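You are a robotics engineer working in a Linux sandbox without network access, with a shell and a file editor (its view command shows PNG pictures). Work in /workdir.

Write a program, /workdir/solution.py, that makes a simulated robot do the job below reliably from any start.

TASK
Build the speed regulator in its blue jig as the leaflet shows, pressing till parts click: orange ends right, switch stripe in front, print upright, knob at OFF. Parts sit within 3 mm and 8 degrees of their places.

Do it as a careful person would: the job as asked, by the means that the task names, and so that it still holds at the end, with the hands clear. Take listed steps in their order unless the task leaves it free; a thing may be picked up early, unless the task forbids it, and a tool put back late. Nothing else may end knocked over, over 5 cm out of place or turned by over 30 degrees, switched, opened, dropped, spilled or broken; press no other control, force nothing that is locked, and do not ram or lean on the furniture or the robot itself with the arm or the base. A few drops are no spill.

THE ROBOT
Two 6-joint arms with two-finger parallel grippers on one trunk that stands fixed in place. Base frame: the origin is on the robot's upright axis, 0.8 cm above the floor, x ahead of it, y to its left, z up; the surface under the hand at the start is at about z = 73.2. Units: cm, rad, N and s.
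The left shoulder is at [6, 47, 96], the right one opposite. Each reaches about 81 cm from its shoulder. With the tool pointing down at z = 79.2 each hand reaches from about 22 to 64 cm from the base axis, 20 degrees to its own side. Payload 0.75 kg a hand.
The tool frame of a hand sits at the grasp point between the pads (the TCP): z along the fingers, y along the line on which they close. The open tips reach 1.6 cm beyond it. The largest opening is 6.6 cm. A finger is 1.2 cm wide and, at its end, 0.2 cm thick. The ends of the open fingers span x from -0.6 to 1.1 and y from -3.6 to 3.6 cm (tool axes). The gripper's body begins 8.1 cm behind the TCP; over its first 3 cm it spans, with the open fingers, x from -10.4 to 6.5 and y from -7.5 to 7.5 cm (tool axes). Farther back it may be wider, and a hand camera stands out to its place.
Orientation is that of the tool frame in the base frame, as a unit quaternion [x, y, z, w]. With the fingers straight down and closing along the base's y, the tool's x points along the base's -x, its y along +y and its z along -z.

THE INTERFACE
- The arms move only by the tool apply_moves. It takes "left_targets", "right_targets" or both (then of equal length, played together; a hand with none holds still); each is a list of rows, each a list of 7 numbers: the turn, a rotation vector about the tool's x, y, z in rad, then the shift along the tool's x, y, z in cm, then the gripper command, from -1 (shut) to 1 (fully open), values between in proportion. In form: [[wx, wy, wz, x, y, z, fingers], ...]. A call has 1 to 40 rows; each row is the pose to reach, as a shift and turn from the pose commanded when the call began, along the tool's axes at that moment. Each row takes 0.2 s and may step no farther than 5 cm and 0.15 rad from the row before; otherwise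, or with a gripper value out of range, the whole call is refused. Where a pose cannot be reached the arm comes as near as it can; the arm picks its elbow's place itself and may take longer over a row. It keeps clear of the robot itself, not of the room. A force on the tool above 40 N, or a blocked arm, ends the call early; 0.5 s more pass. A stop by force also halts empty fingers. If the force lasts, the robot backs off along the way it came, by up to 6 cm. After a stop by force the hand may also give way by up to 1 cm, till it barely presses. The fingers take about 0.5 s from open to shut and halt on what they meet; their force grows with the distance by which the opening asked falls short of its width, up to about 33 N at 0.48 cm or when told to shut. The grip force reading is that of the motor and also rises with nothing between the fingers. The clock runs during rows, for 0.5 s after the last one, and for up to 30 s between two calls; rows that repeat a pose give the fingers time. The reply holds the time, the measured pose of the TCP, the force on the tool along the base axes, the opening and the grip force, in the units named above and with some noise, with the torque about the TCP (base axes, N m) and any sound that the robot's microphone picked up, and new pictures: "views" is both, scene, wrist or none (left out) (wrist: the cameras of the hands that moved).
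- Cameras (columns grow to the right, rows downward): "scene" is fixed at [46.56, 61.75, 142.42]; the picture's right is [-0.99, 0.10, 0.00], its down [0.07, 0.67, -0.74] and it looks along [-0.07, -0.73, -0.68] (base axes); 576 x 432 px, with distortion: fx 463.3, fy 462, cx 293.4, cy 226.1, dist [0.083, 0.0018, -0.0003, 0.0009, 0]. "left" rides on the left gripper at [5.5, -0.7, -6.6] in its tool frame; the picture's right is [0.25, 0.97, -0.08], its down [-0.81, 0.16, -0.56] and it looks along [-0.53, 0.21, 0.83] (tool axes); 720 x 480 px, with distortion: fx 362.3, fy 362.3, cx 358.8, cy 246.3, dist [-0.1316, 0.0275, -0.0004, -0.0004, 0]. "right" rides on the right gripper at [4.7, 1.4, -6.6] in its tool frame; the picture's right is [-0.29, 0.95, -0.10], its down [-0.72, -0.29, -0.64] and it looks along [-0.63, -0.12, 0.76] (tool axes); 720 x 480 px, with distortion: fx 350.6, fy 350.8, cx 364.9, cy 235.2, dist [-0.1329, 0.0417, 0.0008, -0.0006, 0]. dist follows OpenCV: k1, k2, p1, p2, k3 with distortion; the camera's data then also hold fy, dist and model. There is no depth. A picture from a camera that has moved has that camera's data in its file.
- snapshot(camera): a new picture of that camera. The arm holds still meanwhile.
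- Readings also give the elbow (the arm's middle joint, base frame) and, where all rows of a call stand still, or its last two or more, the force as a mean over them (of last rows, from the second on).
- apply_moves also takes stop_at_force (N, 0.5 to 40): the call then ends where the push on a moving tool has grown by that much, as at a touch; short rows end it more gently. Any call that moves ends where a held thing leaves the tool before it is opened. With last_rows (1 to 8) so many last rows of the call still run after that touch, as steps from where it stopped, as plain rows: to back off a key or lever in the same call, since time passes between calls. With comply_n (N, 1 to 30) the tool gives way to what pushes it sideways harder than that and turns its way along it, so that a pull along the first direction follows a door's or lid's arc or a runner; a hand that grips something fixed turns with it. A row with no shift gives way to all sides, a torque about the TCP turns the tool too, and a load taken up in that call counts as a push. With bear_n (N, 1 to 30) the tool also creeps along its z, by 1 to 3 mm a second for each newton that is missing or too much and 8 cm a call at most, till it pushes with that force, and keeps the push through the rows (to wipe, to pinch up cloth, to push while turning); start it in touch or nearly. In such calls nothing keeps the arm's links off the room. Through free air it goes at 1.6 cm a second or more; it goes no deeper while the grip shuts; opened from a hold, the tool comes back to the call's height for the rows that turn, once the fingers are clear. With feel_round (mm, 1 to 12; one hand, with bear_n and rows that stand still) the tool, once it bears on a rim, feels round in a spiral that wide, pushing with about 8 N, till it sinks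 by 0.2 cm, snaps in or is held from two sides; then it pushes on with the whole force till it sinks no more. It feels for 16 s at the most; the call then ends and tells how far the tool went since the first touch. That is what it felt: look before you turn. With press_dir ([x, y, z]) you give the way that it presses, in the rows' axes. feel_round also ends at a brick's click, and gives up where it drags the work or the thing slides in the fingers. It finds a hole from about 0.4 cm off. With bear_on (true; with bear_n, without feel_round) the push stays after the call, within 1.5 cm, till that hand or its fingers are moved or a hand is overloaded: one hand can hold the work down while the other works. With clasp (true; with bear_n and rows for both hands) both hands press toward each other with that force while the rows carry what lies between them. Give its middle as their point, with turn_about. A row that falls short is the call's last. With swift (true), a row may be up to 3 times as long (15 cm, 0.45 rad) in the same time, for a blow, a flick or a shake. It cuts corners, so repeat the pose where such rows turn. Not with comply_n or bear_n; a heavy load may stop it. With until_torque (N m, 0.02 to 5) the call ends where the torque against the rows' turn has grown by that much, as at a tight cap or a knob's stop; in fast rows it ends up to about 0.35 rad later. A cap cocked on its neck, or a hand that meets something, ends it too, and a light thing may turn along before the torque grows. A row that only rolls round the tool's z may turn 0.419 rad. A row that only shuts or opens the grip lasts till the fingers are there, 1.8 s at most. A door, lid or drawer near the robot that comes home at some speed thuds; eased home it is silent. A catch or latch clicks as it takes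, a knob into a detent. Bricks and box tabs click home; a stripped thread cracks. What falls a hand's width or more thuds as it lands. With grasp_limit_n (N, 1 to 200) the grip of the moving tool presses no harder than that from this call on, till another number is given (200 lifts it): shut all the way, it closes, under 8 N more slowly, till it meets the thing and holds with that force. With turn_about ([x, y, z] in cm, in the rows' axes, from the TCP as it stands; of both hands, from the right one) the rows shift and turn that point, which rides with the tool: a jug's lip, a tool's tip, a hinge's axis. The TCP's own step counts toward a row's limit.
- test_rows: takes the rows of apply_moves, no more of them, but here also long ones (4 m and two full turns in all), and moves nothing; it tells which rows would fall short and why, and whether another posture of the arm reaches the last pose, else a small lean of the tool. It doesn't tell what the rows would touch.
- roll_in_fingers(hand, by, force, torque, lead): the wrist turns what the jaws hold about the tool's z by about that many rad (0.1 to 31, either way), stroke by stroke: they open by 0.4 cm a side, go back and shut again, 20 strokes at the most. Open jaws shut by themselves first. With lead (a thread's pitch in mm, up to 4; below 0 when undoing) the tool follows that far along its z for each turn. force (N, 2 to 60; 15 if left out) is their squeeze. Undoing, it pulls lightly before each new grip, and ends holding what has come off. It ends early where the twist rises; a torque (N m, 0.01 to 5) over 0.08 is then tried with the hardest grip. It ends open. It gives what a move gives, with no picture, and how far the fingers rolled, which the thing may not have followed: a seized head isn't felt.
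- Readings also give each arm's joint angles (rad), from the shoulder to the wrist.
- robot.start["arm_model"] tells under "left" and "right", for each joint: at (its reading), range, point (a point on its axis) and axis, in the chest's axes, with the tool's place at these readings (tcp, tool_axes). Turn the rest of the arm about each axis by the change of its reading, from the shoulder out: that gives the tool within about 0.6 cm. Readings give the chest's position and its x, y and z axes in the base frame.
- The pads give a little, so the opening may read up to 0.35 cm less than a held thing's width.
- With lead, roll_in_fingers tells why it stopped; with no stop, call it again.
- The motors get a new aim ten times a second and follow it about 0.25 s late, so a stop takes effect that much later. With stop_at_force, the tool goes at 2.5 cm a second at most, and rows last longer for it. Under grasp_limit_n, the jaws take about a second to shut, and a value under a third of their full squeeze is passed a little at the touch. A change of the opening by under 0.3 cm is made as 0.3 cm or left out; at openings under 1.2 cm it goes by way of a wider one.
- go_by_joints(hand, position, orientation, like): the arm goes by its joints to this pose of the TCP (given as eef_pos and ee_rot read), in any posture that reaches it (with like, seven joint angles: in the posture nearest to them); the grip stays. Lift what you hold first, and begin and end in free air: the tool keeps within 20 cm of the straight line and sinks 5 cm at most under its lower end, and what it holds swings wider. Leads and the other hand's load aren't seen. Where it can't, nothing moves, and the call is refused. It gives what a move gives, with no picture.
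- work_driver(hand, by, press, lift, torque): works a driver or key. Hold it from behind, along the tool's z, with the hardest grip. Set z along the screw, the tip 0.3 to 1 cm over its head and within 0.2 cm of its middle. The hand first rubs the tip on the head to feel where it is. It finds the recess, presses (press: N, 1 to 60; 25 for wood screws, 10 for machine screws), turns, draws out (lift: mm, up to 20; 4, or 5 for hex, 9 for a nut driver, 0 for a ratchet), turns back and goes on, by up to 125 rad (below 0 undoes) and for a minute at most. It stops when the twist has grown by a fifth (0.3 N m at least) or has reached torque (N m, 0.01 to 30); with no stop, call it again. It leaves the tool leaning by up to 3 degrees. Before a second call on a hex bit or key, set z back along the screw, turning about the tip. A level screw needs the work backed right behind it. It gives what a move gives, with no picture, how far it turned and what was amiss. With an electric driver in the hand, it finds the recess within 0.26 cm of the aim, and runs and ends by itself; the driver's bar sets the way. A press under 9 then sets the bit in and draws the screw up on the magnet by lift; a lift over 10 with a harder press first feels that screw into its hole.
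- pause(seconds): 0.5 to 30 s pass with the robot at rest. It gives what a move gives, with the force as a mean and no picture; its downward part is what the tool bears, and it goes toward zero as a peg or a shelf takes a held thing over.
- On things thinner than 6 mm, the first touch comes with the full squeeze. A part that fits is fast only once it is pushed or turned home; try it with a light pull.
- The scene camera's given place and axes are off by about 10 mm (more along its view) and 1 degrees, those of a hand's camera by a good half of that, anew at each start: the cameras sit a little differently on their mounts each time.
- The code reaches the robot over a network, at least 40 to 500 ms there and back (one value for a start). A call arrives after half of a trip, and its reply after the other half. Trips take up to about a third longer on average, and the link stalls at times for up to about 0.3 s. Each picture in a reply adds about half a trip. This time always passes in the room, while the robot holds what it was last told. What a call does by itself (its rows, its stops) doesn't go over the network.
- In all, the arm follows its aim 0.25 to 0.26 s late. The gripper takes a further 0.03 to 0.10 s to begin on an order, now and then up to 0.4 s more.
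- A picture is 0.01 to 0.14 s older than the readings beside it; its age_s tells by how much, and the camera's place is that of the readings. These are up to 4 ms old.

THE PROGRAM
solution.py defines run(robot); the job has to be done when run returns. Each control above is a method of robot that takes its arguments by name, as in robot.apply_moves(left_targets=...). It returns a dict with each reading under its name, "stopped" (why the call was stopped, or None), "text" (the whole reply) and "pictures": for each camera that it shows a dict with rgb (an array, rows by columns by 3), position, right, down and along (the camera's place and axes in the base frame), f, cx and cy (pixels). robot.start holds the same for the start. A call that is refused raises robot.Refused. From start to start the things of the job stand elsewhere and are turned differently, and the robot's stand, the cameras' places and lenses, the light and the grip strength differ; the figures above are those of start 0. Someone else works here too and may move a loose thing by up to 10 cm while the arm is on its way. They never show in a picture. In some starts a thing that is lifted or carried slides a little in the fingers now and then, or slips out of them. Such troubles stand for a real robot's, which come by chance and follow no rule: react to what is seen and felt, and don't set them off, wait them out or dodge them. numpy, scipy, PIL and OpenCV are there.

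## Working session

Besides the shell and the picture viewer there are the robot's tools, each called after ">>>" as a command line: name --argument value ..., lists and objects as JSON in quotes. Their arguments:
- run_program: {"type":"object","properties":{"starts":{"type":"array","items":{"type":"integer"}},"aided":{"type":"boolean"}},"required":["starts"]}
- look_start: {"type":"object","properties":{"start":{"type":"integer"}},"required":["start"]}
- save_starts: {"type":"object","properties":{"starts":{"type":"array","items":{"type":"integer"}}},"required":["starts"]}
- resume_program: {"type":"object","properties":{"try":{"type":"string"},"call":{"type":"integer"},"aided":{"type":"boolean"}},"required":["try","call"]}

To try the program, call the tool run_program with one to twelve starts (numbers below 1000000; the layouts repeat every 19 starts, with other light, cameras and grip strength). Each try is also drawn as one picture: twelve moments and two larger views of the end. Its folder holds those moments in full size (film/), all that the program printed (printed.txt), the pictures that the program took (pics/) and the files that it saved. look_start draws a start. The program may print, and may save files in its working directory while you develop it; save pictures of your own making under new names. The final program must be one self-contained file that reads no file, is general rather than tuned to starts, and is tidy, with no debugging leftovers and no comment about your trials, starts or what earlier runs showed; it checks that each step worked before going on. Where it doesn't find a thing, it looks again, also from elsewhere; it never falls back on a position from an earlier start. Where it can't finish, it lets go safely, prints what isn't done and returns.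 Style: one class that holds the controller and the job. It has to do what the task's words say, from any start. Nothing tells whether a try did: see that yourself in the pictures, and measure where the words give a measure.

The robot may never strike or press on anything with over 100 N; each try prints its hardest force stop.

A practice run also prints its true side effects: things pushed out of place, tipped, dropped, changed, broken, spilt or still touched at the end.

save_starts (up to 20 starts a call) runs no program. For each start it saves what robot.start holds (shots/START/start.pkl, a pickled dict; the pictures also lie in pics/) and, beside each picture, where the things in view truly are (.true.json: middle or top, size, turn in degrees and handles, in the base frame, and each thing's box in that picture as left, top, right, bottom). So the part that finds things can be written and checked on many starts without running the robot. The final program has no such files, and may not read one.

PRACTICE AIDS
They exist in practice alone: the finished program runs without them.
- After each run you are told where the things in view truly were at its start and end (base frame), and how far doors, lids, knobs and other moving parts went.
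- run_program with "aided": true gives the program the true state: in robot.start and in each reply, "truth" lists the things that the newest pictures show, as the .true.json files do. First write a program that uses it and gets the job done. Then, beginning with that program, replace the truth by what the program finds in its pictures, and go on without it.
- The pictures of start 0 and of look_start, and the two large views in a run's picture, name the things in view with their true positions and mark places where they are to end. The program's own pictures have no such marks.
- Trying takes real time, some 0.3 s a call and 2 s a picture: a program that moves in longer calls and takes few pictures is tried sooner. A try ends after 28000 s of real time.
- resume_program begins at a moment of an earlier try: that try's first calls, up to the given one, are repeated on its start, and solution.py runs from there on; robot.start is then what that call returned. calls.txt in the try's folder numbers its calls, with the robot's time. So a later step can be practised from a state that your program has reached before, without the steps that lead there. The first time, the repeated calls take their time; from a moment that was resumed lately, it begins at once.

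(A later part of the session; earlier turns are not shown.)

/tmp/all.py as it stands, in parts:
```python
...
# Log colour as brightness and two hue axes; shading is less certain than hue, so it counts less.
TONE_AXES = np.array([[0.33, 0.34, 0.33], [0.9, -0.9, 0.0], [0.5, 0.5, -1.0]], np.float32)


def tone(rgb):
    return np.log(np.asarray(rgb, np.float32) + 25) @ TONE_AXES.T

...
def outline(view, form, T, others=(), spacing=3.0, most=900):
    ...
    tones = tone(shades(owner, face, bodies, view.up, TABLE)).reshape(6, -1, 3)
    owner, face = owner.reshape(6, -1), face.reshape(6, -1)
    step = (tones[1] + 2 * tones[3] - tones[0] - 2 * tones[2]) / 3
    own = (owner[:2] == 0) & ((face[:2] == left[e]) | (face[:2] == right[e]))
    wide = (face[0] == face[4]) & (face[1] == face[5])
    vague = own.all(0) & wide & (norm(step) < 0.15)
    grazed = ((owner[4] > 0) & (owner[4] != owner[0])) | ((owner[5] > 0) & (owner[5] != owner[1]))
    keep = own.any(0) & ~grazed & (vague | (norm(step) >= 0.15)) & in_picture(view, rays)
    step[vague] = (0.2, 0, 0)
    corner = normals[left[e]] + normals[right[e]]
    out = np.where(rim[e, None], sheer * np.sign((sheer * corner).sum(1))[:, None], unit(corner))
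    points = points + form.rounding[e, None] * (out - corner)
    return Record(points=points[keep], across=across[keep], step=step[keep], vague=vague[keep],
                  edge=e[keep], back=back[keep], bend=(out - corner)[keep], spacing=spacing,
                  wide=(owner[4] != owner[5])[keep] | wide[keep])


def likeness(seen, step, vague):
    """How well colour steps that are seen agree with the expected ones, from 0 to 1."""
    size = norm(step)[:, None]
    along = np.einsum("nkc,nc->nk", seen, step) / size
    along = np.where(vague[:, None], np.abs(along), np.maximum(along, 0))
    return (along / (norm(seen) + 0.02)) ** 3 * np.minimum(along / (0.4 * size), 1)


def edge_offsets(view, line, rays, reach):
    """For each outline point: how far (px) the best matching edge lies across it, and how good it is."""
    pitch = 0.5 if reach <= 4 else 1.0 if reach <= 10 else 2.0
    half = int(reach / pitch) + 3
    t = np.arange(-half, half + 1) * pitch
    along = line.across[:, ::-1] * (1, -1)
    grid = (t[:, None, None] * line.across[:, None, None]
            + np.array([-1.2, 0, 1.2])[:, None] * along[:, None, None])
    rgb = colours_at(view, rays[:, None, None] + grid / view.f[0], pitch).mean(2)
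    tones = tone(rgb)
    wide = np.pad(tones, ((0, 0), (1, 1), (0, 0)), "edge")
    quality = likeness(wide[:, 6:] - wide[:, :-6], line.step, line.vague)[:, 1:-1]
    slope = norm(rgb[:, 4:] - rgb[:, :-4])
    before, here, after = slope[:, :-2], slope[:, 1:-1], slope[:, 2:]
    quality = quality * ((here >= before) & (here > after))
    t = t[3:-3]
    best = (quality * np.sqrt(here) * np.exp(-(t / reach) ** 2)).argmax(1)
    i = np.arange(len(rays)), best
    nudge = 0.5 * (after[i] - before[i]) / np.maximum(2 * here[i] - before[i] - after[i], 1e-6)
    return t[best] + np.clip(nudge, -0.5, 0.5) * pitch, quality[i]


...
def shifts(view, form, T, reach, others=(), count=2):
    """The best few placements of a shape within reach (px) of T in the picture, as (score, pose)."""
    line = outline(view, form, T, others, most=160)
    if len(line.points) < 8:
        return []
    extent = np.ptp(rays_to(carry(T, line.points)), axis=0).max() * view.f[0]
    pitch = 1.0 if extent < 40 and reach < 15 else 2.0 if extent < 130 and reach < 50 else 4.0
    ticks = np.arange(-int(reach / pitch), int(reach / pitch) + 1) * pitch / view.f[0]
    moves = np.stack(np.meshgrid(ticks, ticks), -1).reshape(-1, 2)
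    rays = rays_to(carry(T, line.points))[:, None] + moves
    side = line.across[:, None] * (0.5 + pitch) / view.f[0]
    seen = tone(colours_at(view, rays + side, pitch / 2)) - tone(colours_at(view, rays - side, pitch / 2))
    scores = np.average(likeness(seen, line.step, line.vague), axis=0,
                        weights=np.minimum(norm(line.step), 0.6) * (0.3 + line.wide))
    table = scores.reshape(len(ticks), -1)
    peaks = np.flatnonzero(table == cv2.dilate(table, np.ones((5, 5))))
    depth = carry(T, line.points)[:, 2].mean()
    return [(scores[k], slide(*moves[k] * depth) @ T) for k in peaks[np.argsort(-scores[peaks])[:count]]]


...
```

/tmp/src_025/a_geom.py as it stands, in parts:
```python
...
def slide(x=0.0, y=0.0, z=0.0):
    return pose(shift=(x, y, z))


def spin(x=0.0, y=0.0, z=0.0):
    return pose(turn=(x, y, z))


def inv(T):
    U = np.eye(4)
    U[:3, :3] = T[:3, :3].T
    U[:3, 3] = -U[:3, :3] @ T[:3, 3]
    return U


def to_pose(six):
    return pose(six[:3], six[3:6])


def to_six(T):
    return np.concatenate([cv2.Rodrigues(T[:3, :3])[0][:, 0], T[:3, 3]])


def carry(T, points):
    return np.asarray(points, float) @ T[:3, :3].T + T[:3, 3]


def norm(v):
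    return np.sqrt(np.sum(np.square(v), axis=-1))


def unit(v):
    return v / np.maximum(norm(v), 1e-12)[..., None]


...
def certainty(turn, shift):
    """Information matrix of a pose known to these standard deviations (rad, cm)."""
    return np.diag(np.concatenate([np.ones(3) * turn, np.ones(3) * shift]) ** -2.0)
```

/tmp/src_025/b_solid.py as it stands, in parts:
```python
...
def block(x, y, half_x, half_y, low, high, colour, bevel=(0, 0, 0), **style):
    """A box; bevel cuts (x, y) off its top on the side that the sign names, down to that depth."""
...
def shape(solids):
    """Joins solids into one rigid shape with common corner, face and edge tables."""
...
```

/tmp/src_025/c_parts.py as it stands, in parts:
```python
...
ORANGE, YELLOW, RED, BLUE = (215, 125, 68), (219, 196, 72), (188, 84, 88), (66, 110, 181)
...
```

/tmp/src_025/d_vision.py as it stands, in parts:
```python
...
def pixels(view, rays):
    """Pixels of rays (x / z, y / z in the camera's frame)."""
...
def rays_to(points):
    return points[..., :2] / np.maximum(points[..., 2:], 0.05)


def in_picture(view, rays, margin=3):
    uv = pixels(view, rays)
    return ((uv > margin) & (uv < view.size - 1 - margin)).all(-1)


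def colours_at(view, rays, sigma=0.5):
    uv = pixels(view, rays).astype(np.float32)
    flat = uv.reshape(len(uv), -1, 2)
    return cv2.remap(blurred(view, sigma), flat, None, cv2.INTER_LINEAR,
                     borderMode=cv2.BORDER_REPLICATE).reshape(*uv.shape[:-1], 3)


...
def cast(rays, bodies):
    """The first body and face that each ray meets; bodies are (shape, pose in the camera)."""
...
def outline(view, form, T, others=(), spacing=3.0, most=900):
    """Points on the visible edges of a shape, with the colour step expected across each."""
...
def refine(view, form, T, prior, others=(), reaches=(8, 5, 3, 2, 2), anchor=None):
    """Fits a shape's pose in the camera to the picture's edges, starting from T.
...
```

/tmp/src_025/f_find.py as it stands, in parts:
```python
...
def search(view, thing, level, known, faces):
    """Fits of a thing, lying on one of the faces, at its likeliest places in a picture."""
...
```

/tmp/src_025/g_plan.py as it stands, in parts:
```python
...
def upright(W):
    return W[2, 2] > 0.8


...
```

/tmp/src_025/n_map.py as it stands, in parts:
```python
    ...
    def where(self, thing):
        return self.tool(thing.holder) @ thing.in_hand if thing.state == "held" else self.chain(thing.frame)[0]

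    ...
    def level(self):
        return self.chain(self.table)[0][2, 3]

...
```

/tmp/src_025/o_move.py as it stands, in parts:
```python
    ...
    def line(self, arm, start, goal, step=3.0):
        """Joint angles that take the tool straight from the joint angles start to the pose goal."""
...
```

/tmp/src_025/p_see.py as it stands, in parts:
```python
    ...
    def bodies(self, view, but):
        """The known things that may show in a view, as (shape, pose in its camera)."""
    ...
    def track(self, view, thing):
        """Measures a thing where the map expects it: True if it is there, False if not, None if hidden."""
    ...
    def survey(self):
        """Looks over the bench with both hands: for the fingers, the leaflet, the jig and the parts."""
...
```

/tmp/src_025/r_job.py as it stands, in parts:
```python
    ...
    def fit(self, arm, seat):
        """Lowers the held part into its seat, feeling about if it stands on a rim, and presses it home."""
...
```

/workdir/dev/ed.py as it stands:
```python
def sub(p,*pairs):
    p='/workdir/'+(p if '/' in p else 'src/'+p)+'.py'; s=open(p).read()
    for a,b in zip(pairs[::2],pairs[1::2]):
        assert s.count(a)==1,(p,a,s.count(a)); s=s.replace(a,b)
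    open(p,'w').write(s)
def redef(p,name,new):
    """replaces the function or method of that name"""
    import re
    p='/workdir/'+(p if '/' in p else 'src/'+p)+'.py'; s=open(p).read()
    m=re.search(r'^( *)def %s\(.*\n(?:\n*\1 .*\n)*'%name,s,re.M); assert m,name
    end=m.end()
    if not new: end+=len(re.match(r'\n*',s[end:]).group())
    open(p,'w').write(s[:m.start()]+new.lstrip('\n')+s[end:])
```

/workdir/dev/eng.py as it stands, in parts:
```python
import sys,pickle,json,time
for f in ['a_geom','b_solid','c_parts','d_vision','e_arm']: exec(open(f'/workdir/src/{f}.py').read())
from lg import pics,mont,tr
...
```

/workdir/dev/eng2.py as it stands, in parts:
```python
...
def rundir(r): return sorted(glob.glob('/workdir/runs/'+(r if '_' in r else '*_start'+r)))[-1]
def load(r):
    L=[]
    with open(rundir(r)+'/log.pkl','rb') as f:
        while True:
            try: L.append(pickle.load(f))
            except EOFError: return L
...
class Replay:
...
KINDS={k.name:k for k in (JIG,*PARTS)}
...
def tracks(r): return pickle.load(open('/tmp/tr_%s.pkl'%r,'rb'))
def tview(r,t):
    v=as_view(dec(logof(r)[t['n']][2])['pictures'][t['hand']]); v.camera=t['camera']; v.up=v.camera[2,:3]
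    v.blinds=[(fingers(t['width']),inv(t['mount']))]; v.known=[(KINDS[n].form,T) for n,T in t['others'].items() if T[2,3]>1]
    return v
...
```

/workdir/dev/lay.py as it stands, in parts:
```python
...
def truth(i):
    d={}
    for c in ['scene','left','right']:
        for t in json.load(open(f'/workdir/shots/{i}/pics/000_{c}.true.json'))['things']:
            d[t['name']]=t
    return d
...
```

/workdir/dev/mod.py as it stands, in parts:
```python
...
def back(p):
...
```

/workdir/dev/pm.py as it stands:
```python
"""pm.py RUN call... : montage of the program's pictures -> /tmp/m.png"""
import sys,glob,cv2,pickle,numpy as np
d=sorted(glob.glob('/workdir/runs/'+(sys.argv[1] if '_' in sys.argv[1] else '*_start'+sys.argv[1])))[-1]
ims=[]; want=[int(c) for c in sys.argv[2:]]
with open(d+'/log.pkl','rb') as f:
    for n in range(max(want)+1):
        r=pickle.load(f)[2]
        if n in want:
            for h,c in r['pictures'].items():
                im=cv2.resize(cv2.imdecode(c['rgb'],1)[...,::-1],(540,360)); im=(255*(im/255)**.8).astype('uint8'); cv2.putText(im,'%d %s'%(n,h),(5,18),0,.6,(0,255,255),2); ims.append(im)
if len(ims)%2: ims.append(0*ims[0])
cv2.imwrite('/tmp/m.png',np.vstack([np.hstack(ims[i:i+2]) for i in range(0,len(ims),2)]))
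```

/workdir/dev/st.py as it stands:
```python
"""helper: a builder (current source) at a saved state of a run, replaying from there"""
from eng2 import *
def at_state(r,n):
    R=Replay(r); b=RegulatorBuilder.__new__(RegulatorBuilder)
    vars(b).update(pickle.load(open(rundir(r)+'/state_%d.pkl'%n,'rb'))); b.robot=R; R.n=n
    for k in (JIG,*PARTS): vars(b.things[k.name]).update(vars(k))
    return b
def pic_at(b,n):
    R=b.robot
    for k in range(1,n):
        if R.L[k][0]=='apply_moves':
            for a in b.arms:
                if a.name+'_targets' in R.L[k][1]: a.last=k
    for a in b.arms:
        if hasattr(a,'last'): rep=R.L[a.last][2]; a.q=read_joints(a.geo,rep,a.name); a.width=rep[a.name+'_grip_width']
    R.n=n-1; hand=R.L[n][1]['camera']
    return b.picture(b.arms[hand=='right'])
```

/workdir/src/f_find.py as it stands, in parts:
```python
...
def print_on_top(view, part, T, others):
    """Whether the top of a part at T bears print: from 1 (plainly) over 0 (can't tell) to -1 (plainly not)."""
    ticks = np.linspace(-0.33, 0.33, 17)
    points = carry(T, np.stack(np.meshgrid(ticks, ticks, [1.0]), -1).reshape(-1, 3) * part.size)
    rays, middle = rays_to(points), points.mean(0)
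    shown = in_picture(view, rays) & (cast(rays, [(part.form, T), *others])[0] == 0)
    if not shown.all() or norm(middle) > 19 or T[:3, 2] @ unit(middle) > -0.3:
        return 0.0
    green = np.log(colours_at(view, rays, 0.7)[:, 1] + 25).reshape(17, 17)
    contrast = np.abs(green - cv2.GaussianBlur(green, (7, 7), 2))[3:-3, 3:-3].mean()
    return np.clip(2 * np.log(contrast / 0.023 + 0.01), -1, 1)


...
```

```bash
cd /workdir/dev && export OMP_NUM_THREADS=1 OPENBLAS_NUM_THREADS=1; python3 - <<'EOF'
from ed import *
sub('d_vision',
"np.float32)\n\n\ndef tone", "np.float32)\nSHADOW = 0.45                           # the table beside a thing may be darker by this much\n\n\ndef tone",
"""    step[vague] = (0.2, 0, 0)
""","""    step[vague] = (0.2, 0, 0)
    shadow = SHADOW * (np.float32(owner[2] < 0) - (owner[3] < 0))
""",
"edge=e[keep], back=back[keep]","shadow=shadow[keep], edge=e[keep], back=back[keep]",
"wide[:, :-6], line.step, line.vague)","wide[:, :-6], line)",
"likeness(seen, line.step, line.vague)","likeness(seen, line)")
redef('d_vision','likeness','''
def likeness(seen, line):
    """How well colour steps that are seen agree with those expected along an outline, from 0 to 1."""
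    step, shadow = np.repeat(line.step[:, None], seen.shape[1], 1), line.shadow[:, None]
    step[..., 0] += np.clip(seen[..., 0] - step[..., 0], np.minimum(shadow, 0), np.maximum(shadow, 0))
    along = (seen * unit(step)).sum(-1)
    along = np.where(line.vague[:, None], np.abs(along), np.maximum(along, 0))
    return (along / (norm(seen) + 0.02)) ** 3 * np.minimum(along / (0.4 * np.maximum(norm(step), 0.2)), 1)
''')
EOF
cat > t2.py <<'EOF'
import eng2; from eng2 import *
out=[]; rng=np.random.default_rng(0)
for r in sorted(os.listdir('../runs'))[::1]:
    if r[:3] not in('023','024'): continue
    for t in tracks(r):
        if not t['res'] or rng.random()>(.15 if t['state']=='fitted' else .6): continue
        v=tview(r,t); p=KINDS[t['name']]; o=[]
        wrong=t['T']@to_pose(np.r_[0,0,.3,unit(rng.normal(size=2))*.6,0])
        for s in (0,.45):
            eng2.SHADOW=s
            f=refine(v,p.form,t['T'],certainty(.03,.15),v.blinds+v.known,(5,3,2,2)); g=refine(v,p.form,wrong,certainty(.003,.015),v.blinds+v.known,(2,))
            o+=[f.score,g.score,*to_six(inv(t['T0'])@f.T)]
        out.append((t['name'],t['state'],o))
for k in sorted({o[:2] for o in out}):
    A=np.array([o[2] for o in out if o[:2]==k]); s=''
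    for B in (A[:,:8],A[:,8:]): s+=' | %.2f %.2f wrong %.2f %.2f rot %s sh %s'%(*np.percentile(B[:,0],[5,50]),*np.percentile(B[:,1],[50,95]),np.round(np.degrees(np.percentile(abs(B[:,2:5]),75,axis=0)),1),np.round(np.percentile(abs(B[:,5:]),75,axis=0)*100).astype(int))
    print(k[0][:4],k[1][:4],len(A),s)
EOF
time python3 t2.py
```

```text
back fitt 63  | 0.59 0.72 wrong 0.06 0.14 rot [0.4 0.3 0.1] sh [4 5 5] | 0.59 0.72 wrong 0.06 0.14 rot [0.4 0.3 0.1] sh [4 5 5]
back held 27  | 0.59 0.67 wrong 0.05 0.08 rot [0.3 0.1 0.1] sh [2 1 4] | 0.59 0.67 wrong 0.05 0.08 rot [0.3 0.1 0.1] sh [2 1 4]
back loos 82  | 0.59 0.74 wrong 0.11 0.19 rot [0.4 0.4 0.2] sh [ 7 11 11] | 0.60 0.76 wrong 0.11 0.20 rot [0.4 0.4 0.2] sh [ 7 11 11]
blue held 36  | 0.41 0.53 wrong 0.03 0.08 rot [0.7 0.8 0.5] sh [ 7  3 11] | 0.43 0.54 wrong 0.03 0.09 rot [0.6 0.8 0.5] sh [ 7  3 11]
blue loos 68  | 0.66 0.84 wrong 0.07 0.20 rot [0.9 0.9 0.9] sh [10  6 14] | 0.70 0.87 wrong 0.07 0.21 rot [0.9 0.9 0.9] sh [10  6 14]
boar fitt 42  | 0.57 0.73 wrong 0.05 0.12 rot [0.5 0.3 0.5] sh [6 4 3] | 0.57 0.73 wrong 0.05 0.12 rot [0.5 0.3 0.5] sh [6 4 3]
boar held 58  | 0.61 0.76 wrong 0.04 0.13 rot [0.2 0.2 0.2] sh [2 2 4] | 0.61 0.77 wrong 0.04 0.13 rot [0.2 0.2 0.2] sh [2 2 4]
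boar loos 103  | 0.53 0.69 wrong 0.08 0.15 rot [0.6 0.8 0.4] sh [11 11 14] | 0.54 0.70 wrong 0.08 0.16 rot [0.6 0.8 0.4] sh [11 11 14]
cove fitt 11  | 0.80 0.95 wrong 0.05 0.08 rot [0.2 0.1 0.1] sh [ 4  4 11] | 0.80 0.95 wrong 0.05 0.08 rot [0.1 0.1 0.1] sh [ 4  4 11]
cove held 31  | 0.84 0.92 wrong 0.04 0.05 rot [0.2 0.1 0.1] sh [1 1 7] | 0.84 0.92 wrong 0.04 0.05 rot [0.2 0.1 0.1] sh [1 1 7]
cove loos 84  | 0.67 0.86 wrong 0.08 0.14 rot [0.5 0.5 0.2] sh [5 6 7] | 0.83 0.95 wrong 0.09 0.17 rot [0.5 0.5 0.2] sh [4 5 7]
jig fitt 106  | 0.66 0.86 wrong 0.04 0.13 rot [0.2 0.2 0.1] sh [4 3 5] | 0.76 0.91 wrong 0.04 0.12 rot [0.2 0.2 0.1] sh [3 3 5]
knob held 47  | 0.69 0.76 wrong 0.05 0.08 rot [0.4 0.3 0.7] sh [ 3  4 10] | 0.69 0.76 wrong 0.05 0.09 rot [0.4 0.4 0.7] sh [ 3  4 10]
knob loos 66  | 0.81 0.90 wrong 0.10 0.20 rot [2.1 1.7 2.7] sh [12 13 29] | 0.82 0.91 wrong 0.10 0.20 rot [2.1 1.7 2.7] sh [12 12 28]
red  held 49  | 0.35 0.57 wrong 0.04 0.10 rot [0.6 0.5 0.4] sh [ 5  4 11] | 0.36 0.58 wrong 0.04 0.10 rot [0.7 0.6 0.4] sh [ 6  3 12]
red  loos 82  | 0.55 0.86 wrong 0.07 0.26 rot [1.1 1.  1.2] sh [10  7 19] | 0.64 0.86 wrong 0.07 0.26 rot [1.1 1.  1.2] sh [11  7 19]
swit held 39  | 0.41 0.52 wrong 0.04 0.09 rot [0.3 0.4 0.5] sh [4 2 7] | 0.42 0.53 wrong 0.05 0.09 rot [0.3 0.5 0.5] sh [4 2 8]
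swit loos 60  | 0.50 0.64 wrong 0.06 0.18 rot [0.6 0.7 0.5] sh [ 7  6 14] | 0.56 0.71 wrong 0.07 0.20 rot [0.6 0.7 0.5] sh [ 7  6 13]
yell held 37  | 0.29 0.62 wrong 0.03 0.13 rot [0.4 0.8 0.3] sh [3 3 7] | 0.29 0.65 wrong 0.04 0.14 rot [0.4 0.8 0.2] sh [3 3 7]
yell loos 84  | 0.56 0.86 wrong 0.04 0.21 rot [1.3 1.4 0.8] sh [ 8  6 13] | 0.58 0.88 wrong 0.05 0.22 rot [1.4 1.4 0.9] sh [ 8  6 14]
real	1m8.305s
user	1m5.693s
sys	0m1.221s
```

```bash
cd /workdir/dev && export OMP_NUM_THREADS=1 OPENBLAS_NUM_THREADS=1; python3 t1.py | grep -v table; sed -i 's/^SHADOW = 0.45 /SHADOW = 0.65 /' ../src/d_vision.py;  python3 t1.py | grep -v table; sed -i 's/for s in (0,.45)/for s in (.45,.65)/' t2.py; python3 t2.py | grep loos
```

```text
True 0.40969279670806785 0.37796614
True 0.5919494859039012 0.5735209
True 0.5924191644141877 0.47859558
True 0.5511387694219326 0.37905058
True 0.6535404524118562 0.5768708
True 0.7510301426391293 0.47193164
back loos 82  | 0.60 0.76 wrong 0.11 0.20 rot [0.4 0.4 0.2] sh [ 7 11 11] | 0.60 0.76 wrong 0.12 0.20 rot [0.4 0.4 0.2] sh [ 7 11 11]
blue loos 68  | 0.70 0.87 wrong 0.07 0.21 rot [0.9 0.9 0.9] sh [10  6 14] | 0.72 0.87 wrong 0.07 0.21 rot [0.9 0.9 0.9] sh [10  6 14]
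boar loos 103  | 0.54 0.70 wrong 0.08 0.16 rot [0.6 0.8 0.4] sh [11 11 14] | 0.55 0.70 wrong 0.08 0.16 rot [0.6 0.8 0.4] sh [11 11 14]
cove loos 84  | 0.83 0.95 wrong 0.09 0.17 rot [0.5 0.5 0.2] sh [4 5 7] | 0.83 0.95 wrong 0.09 0.17 rot [0.5 0.5 0.2] sh [4 5 7]
knob loos 66  | 0.82 0.91 wrong 0.10 0.20 rot [2.1 1.7 2.7] sh [12 12 28] | 0.81 0.91 wrong 0.10 0.21 rot [2.1 1.8 2.7] sh [12 13 29]
red  loos 82  | 0.64 0.86 wrong 0.07 0.26 rot [1.1 1.  1.2] sh [11  7 19] | 0.68 0.87 wrong 0.06 0.26 rot [1.1 1.  1.3] sh [11  7 19]
swit loos 60  | 0.56 0.71 wrong 0.07 0.20 rot [0.6 0.7 0.5] sh [ 7  6 13] | 0.59 0.74 wrong 0.08 0.20 rot [0.6 0.7 0.5] sh [ 7  6 13]
yell loos 84  | 0.58 0.88 wrong 0.05 0.22 rot [1.4 1.4 0.9] sh [ 8  6 14] | 0.58 0.88 wrong 0.05 0.22 rot [1.3 1.4 0.9] sh [ 8  6 14]
```

View /tmp/m.png

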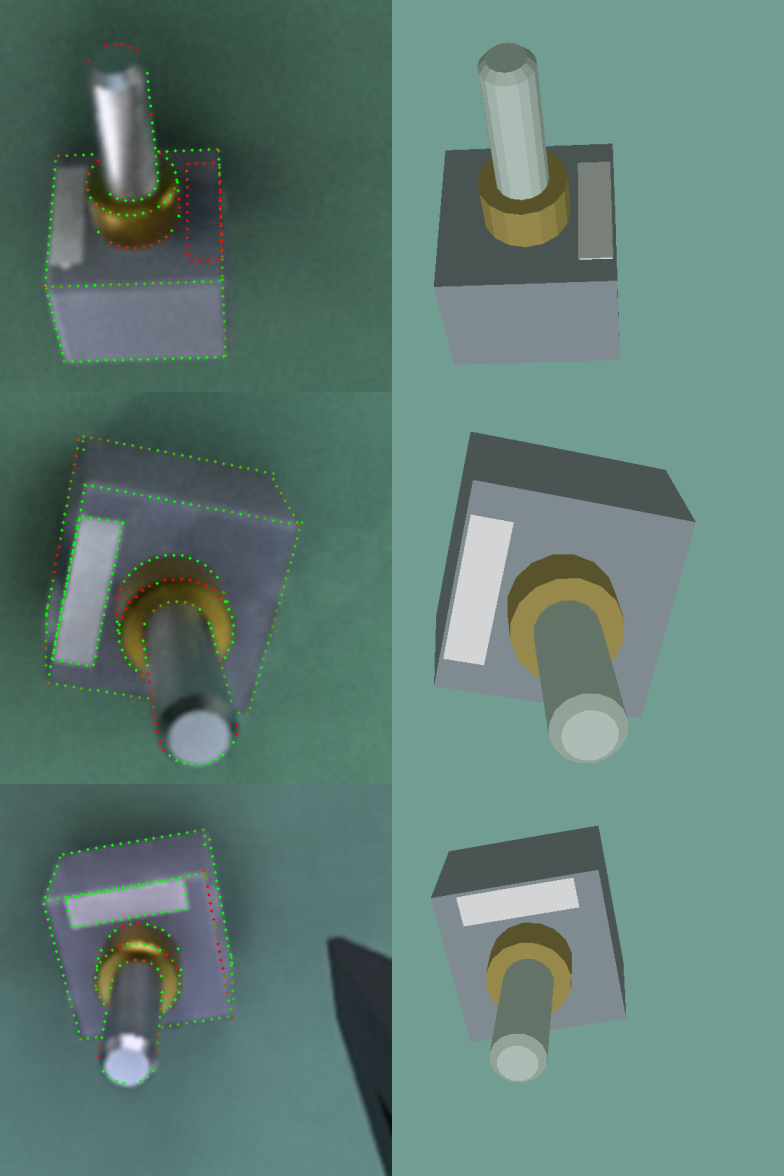

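```bash
cd /workdir/dev && export OMP_NUM_THREADS=1 OPENBLAS_NUM_THREADS=1; cat > sv.py <<'EOF'
"""sv.py PREFIX...: replays the surveys with the current source; merit of the find / best elsewhere"""
import eng2; from eng2 import *
F=[]; _s=search
def s2(*a):
    r=_s(*a); F.extend(r); return r
eng2.search=s2
class B(RegulatorBuilder):
    def find(s,t,*a,**k):
        del F[:]; r=super().find(t,*a,**k)
        tr=[np.array(v['centre'][:2]) for n,v in s.robot.truth.items() if t.name in n]
        ok=[f.merit for f in F if tr and norm(f.W[:2,3]-tr[0])<5]; bad=[f.merit for f in F if not tr or norm(f.W[:2,3]-tr[0])>=5]
        s.line+=' %s %2.0f/%2.0f%s'%(t.name[:2],100*max(ok,default=0),100*max(bad,default=0),'' if r and tr and norm(s.where(t)[:2,3]-tr[0])<3 else '!!'); return r
for r in sorted(os.listdir('../runs')):
    if any(r.startswith(p) for p in sys.argv[1:]):
        b=B(Replay(r,40)); b.line=r[-9:]
        try: b.survey()
        except End as e: b.line+=repr(e)
        print(b.line,flush=True)
EOF
(python3 sv.py 023 024 > /tmp/sv1.txt 2>&1 &) ; cat > pr.py <<'EOF'
from eng2 import *
def contrast(view,part,T,others,sign):
    ticks = np.linspace(-0.33, 0.33, 17)
    points = carry(T, np.stack(np.meshgrid(ticks, ticks, [1.0]), -1).reshape(-1, 3) * part.size)
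    rays, middle = rays_to(points), points.mean(0)
    shown = in_picture(view, rays) & (cast(rays, [(part.form, T), *others])[0] == 0)
    if not shown.all() or norm(middle) > 19 or T[:3, 2] @ unit(middle) > -0.3: return None
    g = np.log(colours_at(view, rays, 0.7)[:, 1] + 25).reshape(17, 17)
    h=np.maximum(sign*(g-np.median(g)),0)
    return [np.abs(x - cv2.GaussianBlur(x, (7, 7), 2))[3:-3, 3:-3].mean() for x in (g,h)]
out=[]
for r in sorted(os.listdir('../runs')):
    if r[:3] not in('023','024'): continue
    for t in tracks(r):
        if t['state']=='loose' and t['res'] and ('cap' in t['name'] or t['name']=='knob'):
            v=tview(r,t); p=KINDS[t['name']]; sg=-1 if 'yel' in p.name else 1
            for k in range(4) if 'cap' in t['name'] else [0]:
                size=p.size[[0,2,1]] if k%2 else p.size
                q=Record(size=size,form=shape([block(0,0,size[0]/2,size[1]/2,0,size[2],RED)])) if k else p
                c=contrast(v,q,t['T']@slide(z=p.size[2]/2)@spin(x=k*np.pi/2)@slide(z=-size[2]/2),v.blinds+v.known,sg)
                if c: out.append((t['name'],k>0,*c))
            if 'cap' in t['name']:
              for s in (1,-1):
                size=np.array([p.size[0],2,p.size[0]]); q=Record(size=size,form=shape([block(0,0,size[0]/2,1,0,size[2],RED)]))
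                c=contrast(v,q,t['T']@slide(z=p.size[2]/2)@spin(y=s*np.pi/2)@slide(z=-size[2]/2),v.blinds+v.known,sg)
                if c: out.append((t['name'],True,*c))
from st import at_state,pic_at
for s,ns in((559,[561]),(592,[585,587,590,594,596])):
    for n in ns:
        b=at_state('025_start213',s); p=b.things['knob']; v=pic_at(b,n); b.track(v,p); c=contrast(v,p,p.fit.T,v.blinds,1)
        if c: out.append(('knob',True,*c))
for n in sorted({o[0] for o in out}):
    for blank in (0,1):
        c=np.array([o[2:] for o in out if o[0]==n and o[1]==blank])
        if len(c): print(n[:6],'blank' if blank else 'print',len(c),*np.percentile(c,[0,10,50,90,100],axis=0).T)
EOF
python3 pr.py; cat /tmp/sv1.txt
```

```text
blue c print 57 [0.058 0.067 0.088 0.109 0.128] [0.055 0.065 0.083 0.106 0.123]
blue c blank 28 [0.003 0.005 0.008 0.01  0.013] [0.002 0.003 0.004 0.007 0.008]
knob print 56 [0.076 0.085 0.099 0.112 0.119] [0.076 0.084 0.096 0.109 0.115]
knob blank 5 [0.119 0.126 0.156 0.171 0.171] [0.005 0.005 0.006 0.012 0.013]
red ca print 70 [0.067 0.085 0.126 0.168 0.223] [0.064 0.081 0.119 0.16  0.214]
red ca blank 28 [0.005 0.005 0.009 0.014 0.017] [0.003 0.003 0.005 0.008 0.011]
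yellow print 50 [0.027 0.033 0.052 0.07  0.094] [0.025 0.032 0.05  0.068 0.092]
yellow blank 10 [0.003 0.004 0.005 0.008 0.009] [0.002 0.003 0.004 0.005 0.005]
Traceback (most recent call last):
  File "/workdir/dev/sv.py", line 16, in <module>
    try: b.survey()
         ~~~~~~~~^^
  File "/tmp/all.py", line 1425, in survey
    own = [self.picture(self.sweep([arm], interest)) for _ in range(5)]
                        ~~~~~~~~~~^^^^^^^^^^^^^^^^^
  File "/tmp/all.py", line 1416, in sweep
    self.travel(arm, T, OPEN)
    ~~~~~~~~~~~^^^^^^^^^^^^^^
  File "/tmp/all.py", line 1153, in travel
    self.park(other)
    ~~~~~~~~~^^^^^^^
  File "/tmp/all.py", line 1183, in park
    arm.parked = self.cross(arm, self.station(arm, 30, 42, 24), OPEN)
                 ~~~~~~~~~~^^^^^^^^^^^^^^^^^^^^^^^^^^^^^^^^^^^^^^^^^^
  File "/tmp/all.py", line 1164, in cross
    rise = self.line(arm, arm.q, up, 1.5)
TypeError: 'str' object is not callable
```

```bash
cd /workdir/dev && export OMP_NUM_THREADS=1 OPENBLAS_NUM_THREADS=1; python3 - <<'EOF'
from ed import *
sub('f_find',
"""    contrast = np.abs(green - cv2.GaussianBlur(green, (7, 7), 2))[3:-3, 3:-3].mean()
    return np.clip(2 * np.log(contrast / 0.023 + 0.01), -1, 1)""",
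"""    ink = np.maximum((green - np.median(green)) * np.sign(part.form.colours[-1, 1] - part.form.colours[0, 1]), 0)
    contrast = np.abs(ink - cv2.GaussianBlur(ink, (7, 7), 2))[3:-3, 3:-3].mean()
    return np.clip(2 * np.log(contrast / 0.019 + 0.01), -1, 1)""")
EOF
sed -i 's/\.line/.txt/g' sv.py; (python3 sv.py 023 024 > /tmp/sv1.txt 2>&1 &); (python3 sv.py 025 > /tmp/sv2.txt 2>&1 &); cd ..; awk '$1>=84 && $1<=135' runs/025_start213/trace.txt | grep -v '\.track' | grep -v nudge | cut -c1-170
```

```text
86   descend x3  [-.03 -.06 .09]
88     grip tipz 1.91  F [-8 3 3] w 2.07
89   load 0.78 [-.1 .3 -1.3][-.14 .09 .06] -> [-.0 .4 -1.2][-.12 .09 .07] 
92   load 0.71 [-.1 -.1 -.0][-.02 -.00 -.02] -> [-.0 -.1 -.0][-.01 -.00 -.00] 
93   descend x1  [-.01 .13 -.08]
94   load 0.71 [-.1 -.0 -.0][-.01 -.00 -.01] -> [-.1 -.0 -.0][-.00 -.00 -.00] 
98     grip z 0.14  F [2 -2 -0] w 3.59
99 PLAN board at[39.61 10.03 .95] up[.00 -.00 1.00] z[.00 .00] yaw -150 right cost 4.7 w 2.2 lean 32 seat
103   track jig None 0.39 0.63 0.02 [.3 .0 .0][-.09 -.07 .01]
103   track board False 0.59 -0.35 1.00 [.2 .5 -.4][-.15 .09 -.17]
103  find board False 0.00 
105  find board True 0.19 at[39.75 10.01 .95] up[.00 -.00 1.00] z[.00 -.00] yaw -150
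107   track board True 0.71 0.39 1.00 [-.0 -.3 .1][-.01 .05 -.05]
107  find board False 0.28 
107  EXAMINED at[39.75 10.01 .95] up[.00 -.00 1.00] z[.00 .00] yaw -150 TRUE[39.2 10.1 .7] yaw -150.0 tilt 0
107 PLAN board at[39.75 10.01 .95] up[.00 -.00 1.00] z[.00 .00] yaw -150 right cost 5.8 w 2.2 lean 32 seat
109   track jig None 0.38 0.66 0.02 [.1 .1 -.0][-.04 -.04 -.04]
109   track board False 0.60 -0.43 1.00 [.0 .3 -.0][-.03 .00 -.09]
109  find board False 0.00 
111  find board True 0.20 at[39.74 10.02 .95] up[.00 -.00 1.00] z[.00 .00] yaw -150
113   track board True 0.73 0.40 1.00 [-.0 -.2 -.0][.00 .00 -.03]
113  find board False 0.28 
113  EXAMINED at[39.73 10.02 .95] up[.00 -.00 1.00] z[.00 .00] yaw -150 TRUE[39.2 10.1 .7] yaw -150.0 tilt 0
113 PLAN board at[39.73 10.02 .95] up[.00 -.00 1.00] z[.00 .00] yaw -150 right cost 7.0 w 2.2 lean 32 seat
115   track jig None 0.40 0.68 0.03 [.1 .1 -.0][-.03 -.02 -.02]
115   track board False 0.60 -0.39 1.00 [.2 .3 -.1][-.05 .03 -.05]
115  find board False 0.00 
117  find board True 0.19 at[39.73 10.02 .95] up[.00 -.00 1.00] z[.00 -.00] yaw -150
119   track board True 0.71 0.41 1.00 [-.1 -.2 -.0][-.00 .02 .01]
119  find board False 0.30 
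119  EXAMINED at[39.73 10.02 .95] up[.00 -.00 1.00] z[.00 .00] yaw -150 TRUE[39.2 10.1 .7] yaw -150.0 tilt 0
119 PLAN board at[39.73 10.02 .95] up[.00 -.00 1.00] z[.00 .00] yaw -150 left cost 7.0 w 2.2 lean 4 stop [32 8] up[.00 .00 1.00]
123   track jig None 0.38 0.75 0.06 [.3 .3 .2][.04 .12 .12]
123   track backpl True 0.98 0.74 0.03 [.5 -.0 .0][.01 .16 .13]
123   track board True 0.77 0.62 0.98 [.4 -.1 -.1][-.02 -.00 .03]
125   track board True 0.72 0.60 0.51 [.3 .1 .0][-.03 .06 .13]
126   descend x1  [.01 .08 .01]
128     grip tipz 0.47  F [-0 -0 6] w 2.09
129   load 0.76 [.4 -.1 -1.3][-.03 .08 .09] -> [.3 .0 -1.2][-.02 .09 .03] 
132   load 0.65 [.0 -.1 -.1][-.01 -.01 .06] -> [.0 -.0 -.0][-.00 -.00 .01] 
134   descend x2  [.14 -.09 .08]
135   load 0.64 [.0 .0 .0][-.01 -.01 .05] -> [.0 .0 .1][-.00 -.01 .01] 
```

```bash
cd /workdir && export OMP_NUM_THREADS=1 OPENBLAS_NUM_THREADS=1; python3 dev/pm.py 025_start213 103 105; cat /tmp/sv1.txt /tmp/sv2.txt
```

```text
(no output)
```

View /tmp/m.png

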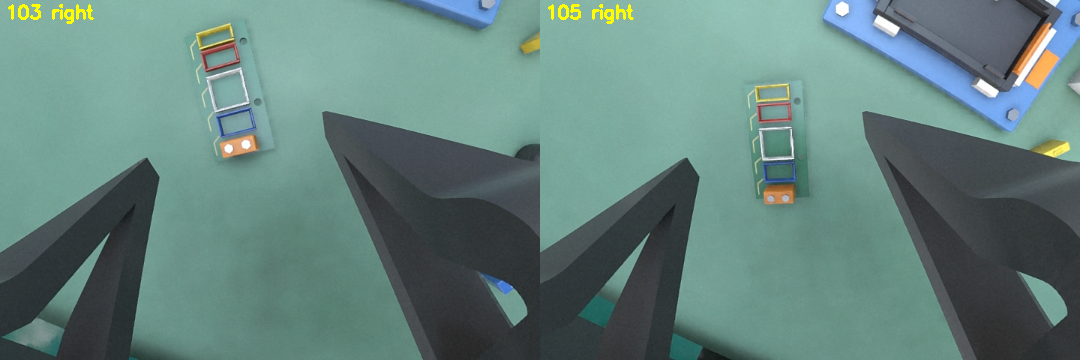

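```bash
sleep 420; cat /tmp/sv1.txt /tmp/sv2.txt
```

```text
3_start13 ji  0/68!! co 63/ 0 ba 65/ 3 bo 53/ 0 re 78/11 ye 78/ 0 bl 79/ 0 kn 62/19 sw 42/12
3_start18 ji  0/63!! co 86/ 0 ba 57/ 0 bo 47/ 0 re 77/ 8 ye 80/ 0 bl 67/ 0 kn 54/22 sw 20/ 0
23_start4 ji  0/75!! co 81/ 0 ba 75/11 bo 42/ 0 re 82/13 ye 80/ 0 bl 79/ 0 kn 57/ 9 sw 56/ 0
23_start6 ji  0/75!! co 77/ 0 ba 80/24 bo 39/ 0 re 76/17 ye 86/ 0 bl 83/ 0 kn 60/10 sw 40/23
_start200 ji  0/59!! co 87/ 0 ba 76/15 bo 37/ 3 re 79/17 ye 80/ 0 bl 73/10 kn 65/ 8 sw 50/ 2
_start201 ji  0/72!! co 84/21 ba 76/15 bo 38/ 0 re 79/ 9 ye 79/ 0 bl 79/ 0 kn 52/ 0 sw 31/ 0
_start202 ji  0/79!! co 82/ 0 ba 64/ 2 bo 54/ 2 re 85/ 5 ye 82/ 0 bl 79/ 0 kn 82/19 sw 47/ 0
_start203 ji  0/76!! co 80/ 0 ba 61/ 0 bo 50/ 0 re 83/ 9 ye 81/ 0 bl 79/ 0 kn 56/34 sw 27/ 0
_start204 ji  0/74!! co 83/ 0 ba 68/ 5 bo 48/ 4 re 78/13 ye 77/ 0 bl 76/ 0 kn 56/22 sw 53/ 4
_start205 ji  0/69!! co 82/24 ba 78/11 bo 36/ 3 re 79/10 ye 85/ 0 bl 77/ 0 kn 60/10 sw 38/ 2
_start206 ji  0/76!! co 61/ 4 ba 85/ 4 bo 40/ 3 re 78/ 1 ye 81/14 bl 80/ 0 kn 56/ 1 sw 55/ 1
_start207 ji  0/78!! co 77/ 0 ba 69/ 2 bo 51/ 0 re 80/11 ye 81/ 0 bl 80/ 9 kn 74/14 sw 45/ 2
_start208 ji  0/74!! co 79/ 0 ba 71/ 0 bo 39/ 3 re 82/13 ye 82/ 0 bl 80/17 kn 79/32 sw 51/ 1
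_start209 ji  0/68!! co 65/ 0 ba 70/ 0 bo 52/ 0 re 79/17 ye 82/ 0 bl 79/ 0 kn 63/25 sw 48/ 0
_start210 ji  0/64!! co 73/19 ba 75/12 bo 42/ 0 re 81/15 ye 84/ 0 bl 77/ 0 kn 57/15 sw 69/10
_start211 ji  0/71!! co 82/22 ba 68/ 4 bo 56/ 0 re 82/15 ye 83/22 bl 77/ 0 kn 60/34 sw 40/ 0
_start212 ji  0/62!! co 82/27 ba 77/ 9 bo 42/ 4 re 83/11 ye 79/ 0 bl 82/ 0 kn 61/ 0 sw 42/16
_start213 ji  0/60!! co 90/ 0 ba 82/ 1 bo 36/ 0 re 79/ 0 ye 77/ 0 bl 77/ 0 kn 54/ 0 sw 27/ 0
_start214 ji  0/69!! co 71/14 ba 61/10 bo 43/ 0 re 77/14 ye 80/ 0 bl 76/ 0 kn 40/17 sw 18/ 9
_start215 ji  0/74!! co 85/ 0 ba 74/ 0 bo 29/ 0 re 80/11 ye 79/ 0 bl 77/13 kn 53/ 0 sw 29/ 0
_start216 ji  0/75!! co 56/ 0 ba 67/ 8 bo 53/ 0 re 77/ 6 ye 81/ 0 bl 70/ 0 kn 62/19 sw 47/ 0
_start217 ji  0/78!! co 81/ 0 ba 61/ 0 bo 50/ 0 re 77/ 8 ye 78/ 0 bl 70/ 0 kn 49/32 sw 49/ 0
_start218 ji  0/78!! co 71/ 0 ba 79/ 9 bo 38/ 0 re 82/20 ye 80/ 0 bl 83/ 0 kn 60/ 6 sw 55/ 4
_start219 ji  0/74!! co 78/ 0 ba 80/ 6 bo 40/ 0 re 83/20 ye 83/ 0 bl 84/12 kn 64/ 9 sw 51/11
_start220 ji  0/55!! co 88/16 ba 82/ 8 bo 41/ 0 re 77/16 ye 81/ 0 bl 73/ 0 kn 57/14 sw 50/ 4
_start221 ji  0/64!! co 87/ 0 ba 65/ 0 bo 52/ 3 re 84/ 6 ye 81/ 0 bl 71/ 0 kn 54/19 sw 36/ 0
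_start222 ji  0/77!! co 64/ 0 ba 65/ 2 bo 59/ 0 re 80/ 9 ye 78/ 0 bl 80/ 0 kn 56/15 sw 38/ 7
_start223 ji  0/73!! co 83/ 0 ba 60/ 0 bo 48/ 2 re 84/15 ye 79/24 bl 79/ 0 kn 70/33 sw 42/ 0
```

```bash
cd /workdir/dev && export OMP_NUM_THREADS=1 OPENBLAS_NUM_THREADS=1; cat > cand.py <<'EOF'
"""cand.py PREFIX...: all candidate fits of every thing in the survey views (others known) -> /tmp/cand_RUN.pkl"""
from st import *
for r in sorted(os.listdir('../runs')):
    if any(r.startswith(p) for p in sys.argv[1:]):
        n0=min(int(f[6:-4]) for f in os.listdir(rundir(r)) if f.startswith('state_')); b=at_state(r,n0); out=[]
        for n in range(n0+1):
            if b.robot.L[n][0]!='snapshot': continue
            v=pic_at(b,n)
            for name in('switch','board','knob','blue capacitor'):
                p=b.things[name]; known=b.bodies(v,p)
                for f in search(v,p,b.level(),known,p.faces):
                    d=norm(f.W[:2,3]-b.where(p)[:2,3]) if p.frame else -1
                    out.append(dict(n=n,hand=v.shot.arm.name,name=name,T=f.T,W=f.W,score=f.score,agree=f.agreement,merit=f.merit,d=d,turn=norm(to_six(inv(f.W)@b.where(p))[:3]) if p.frame else 0,mount=v.shot.arm.mount,width=v.shot.arm.width,camera=v.camera,leaf=v.blinds[1][1],
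                        others={t.name:inv(v.camera)@b.where(t) for t in b.things.values() if t.state!='lost' and t is not p}))
        pickle.dump(out,open('/tmp/cand_%s.pkl'%r,'wb'))
EOF
(python3 cand.py 023 024 > /tmp/c1.txt 2>&1 &); timeout 560 python3 cand.py 025; cat /tmp/c1.txt; ls /tmp/cand_* | wc -l
```

```text
23
```

```bash
cd /workdir/dev && export OMP_NUM_THREADS=1 OPENBLAS_NUM_THREADS=1; sleep 100; cat > t3.py <<'EOF'
from eng2 import *
rows=[]
for f in sorted(glob.glob('/tmp/cand_*')):
    r=f[10:-4]; C=[c for c in pickle.load(open(f,'rb')) if c['name']=='switch']
    good=sorted([c for c in C if c['d']<1.5 and upright(c['W'])],key=lambda c:-c['merit']); bad=sorted([c for c in C if c['d']>4],key=lambda c:-c['merit'])
    rows.append((r,good[0],bad[0] if bad else None))
ims=[]
for r,c in [(r,g) for r,g,_ in sorted(rows,key=lambda x:x[1]['merit'])[:8]]+[(r,b) for r,_,b in sorted(rows,key=lambda x:-x[2]['merit'] if x[2] else 0)[:8]]:
    v=tview(r,c); p=pixels(v,rays_to(carry(c['T'],(0,0,2)))); im=cv2.resize(cv2.getRectSubPix(v.rgb,(75,75),tuple(map(float,p))),None,fx=3,fy=3).astype('uint8')
    l=outline(v,KINDS['switch'].form,c['T'],v.blinds+v.known)
    for q in pixels(v,rays_to(carry(c['T'],l.points))): cv2.circle(im,tuple(int(x) for x in (q-p+37.5)*3),0,(255,0,255))
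    cv2.putText(im,'%s s%.2f a%.2f d%.0f'%(r[-3:],c['score'],c['agree'],norm(c['T'][:3,3])),(2,14),0,.5,(255,255,0),1); ims.append(im)
cv2.imwrite('/tmp/m.png',np.vstack([np.hstack(ims[i:i+4]) for i in range(0,16,4)])[...,::-1])
EOF
python3 t3.py
```

```text
(no output)
```

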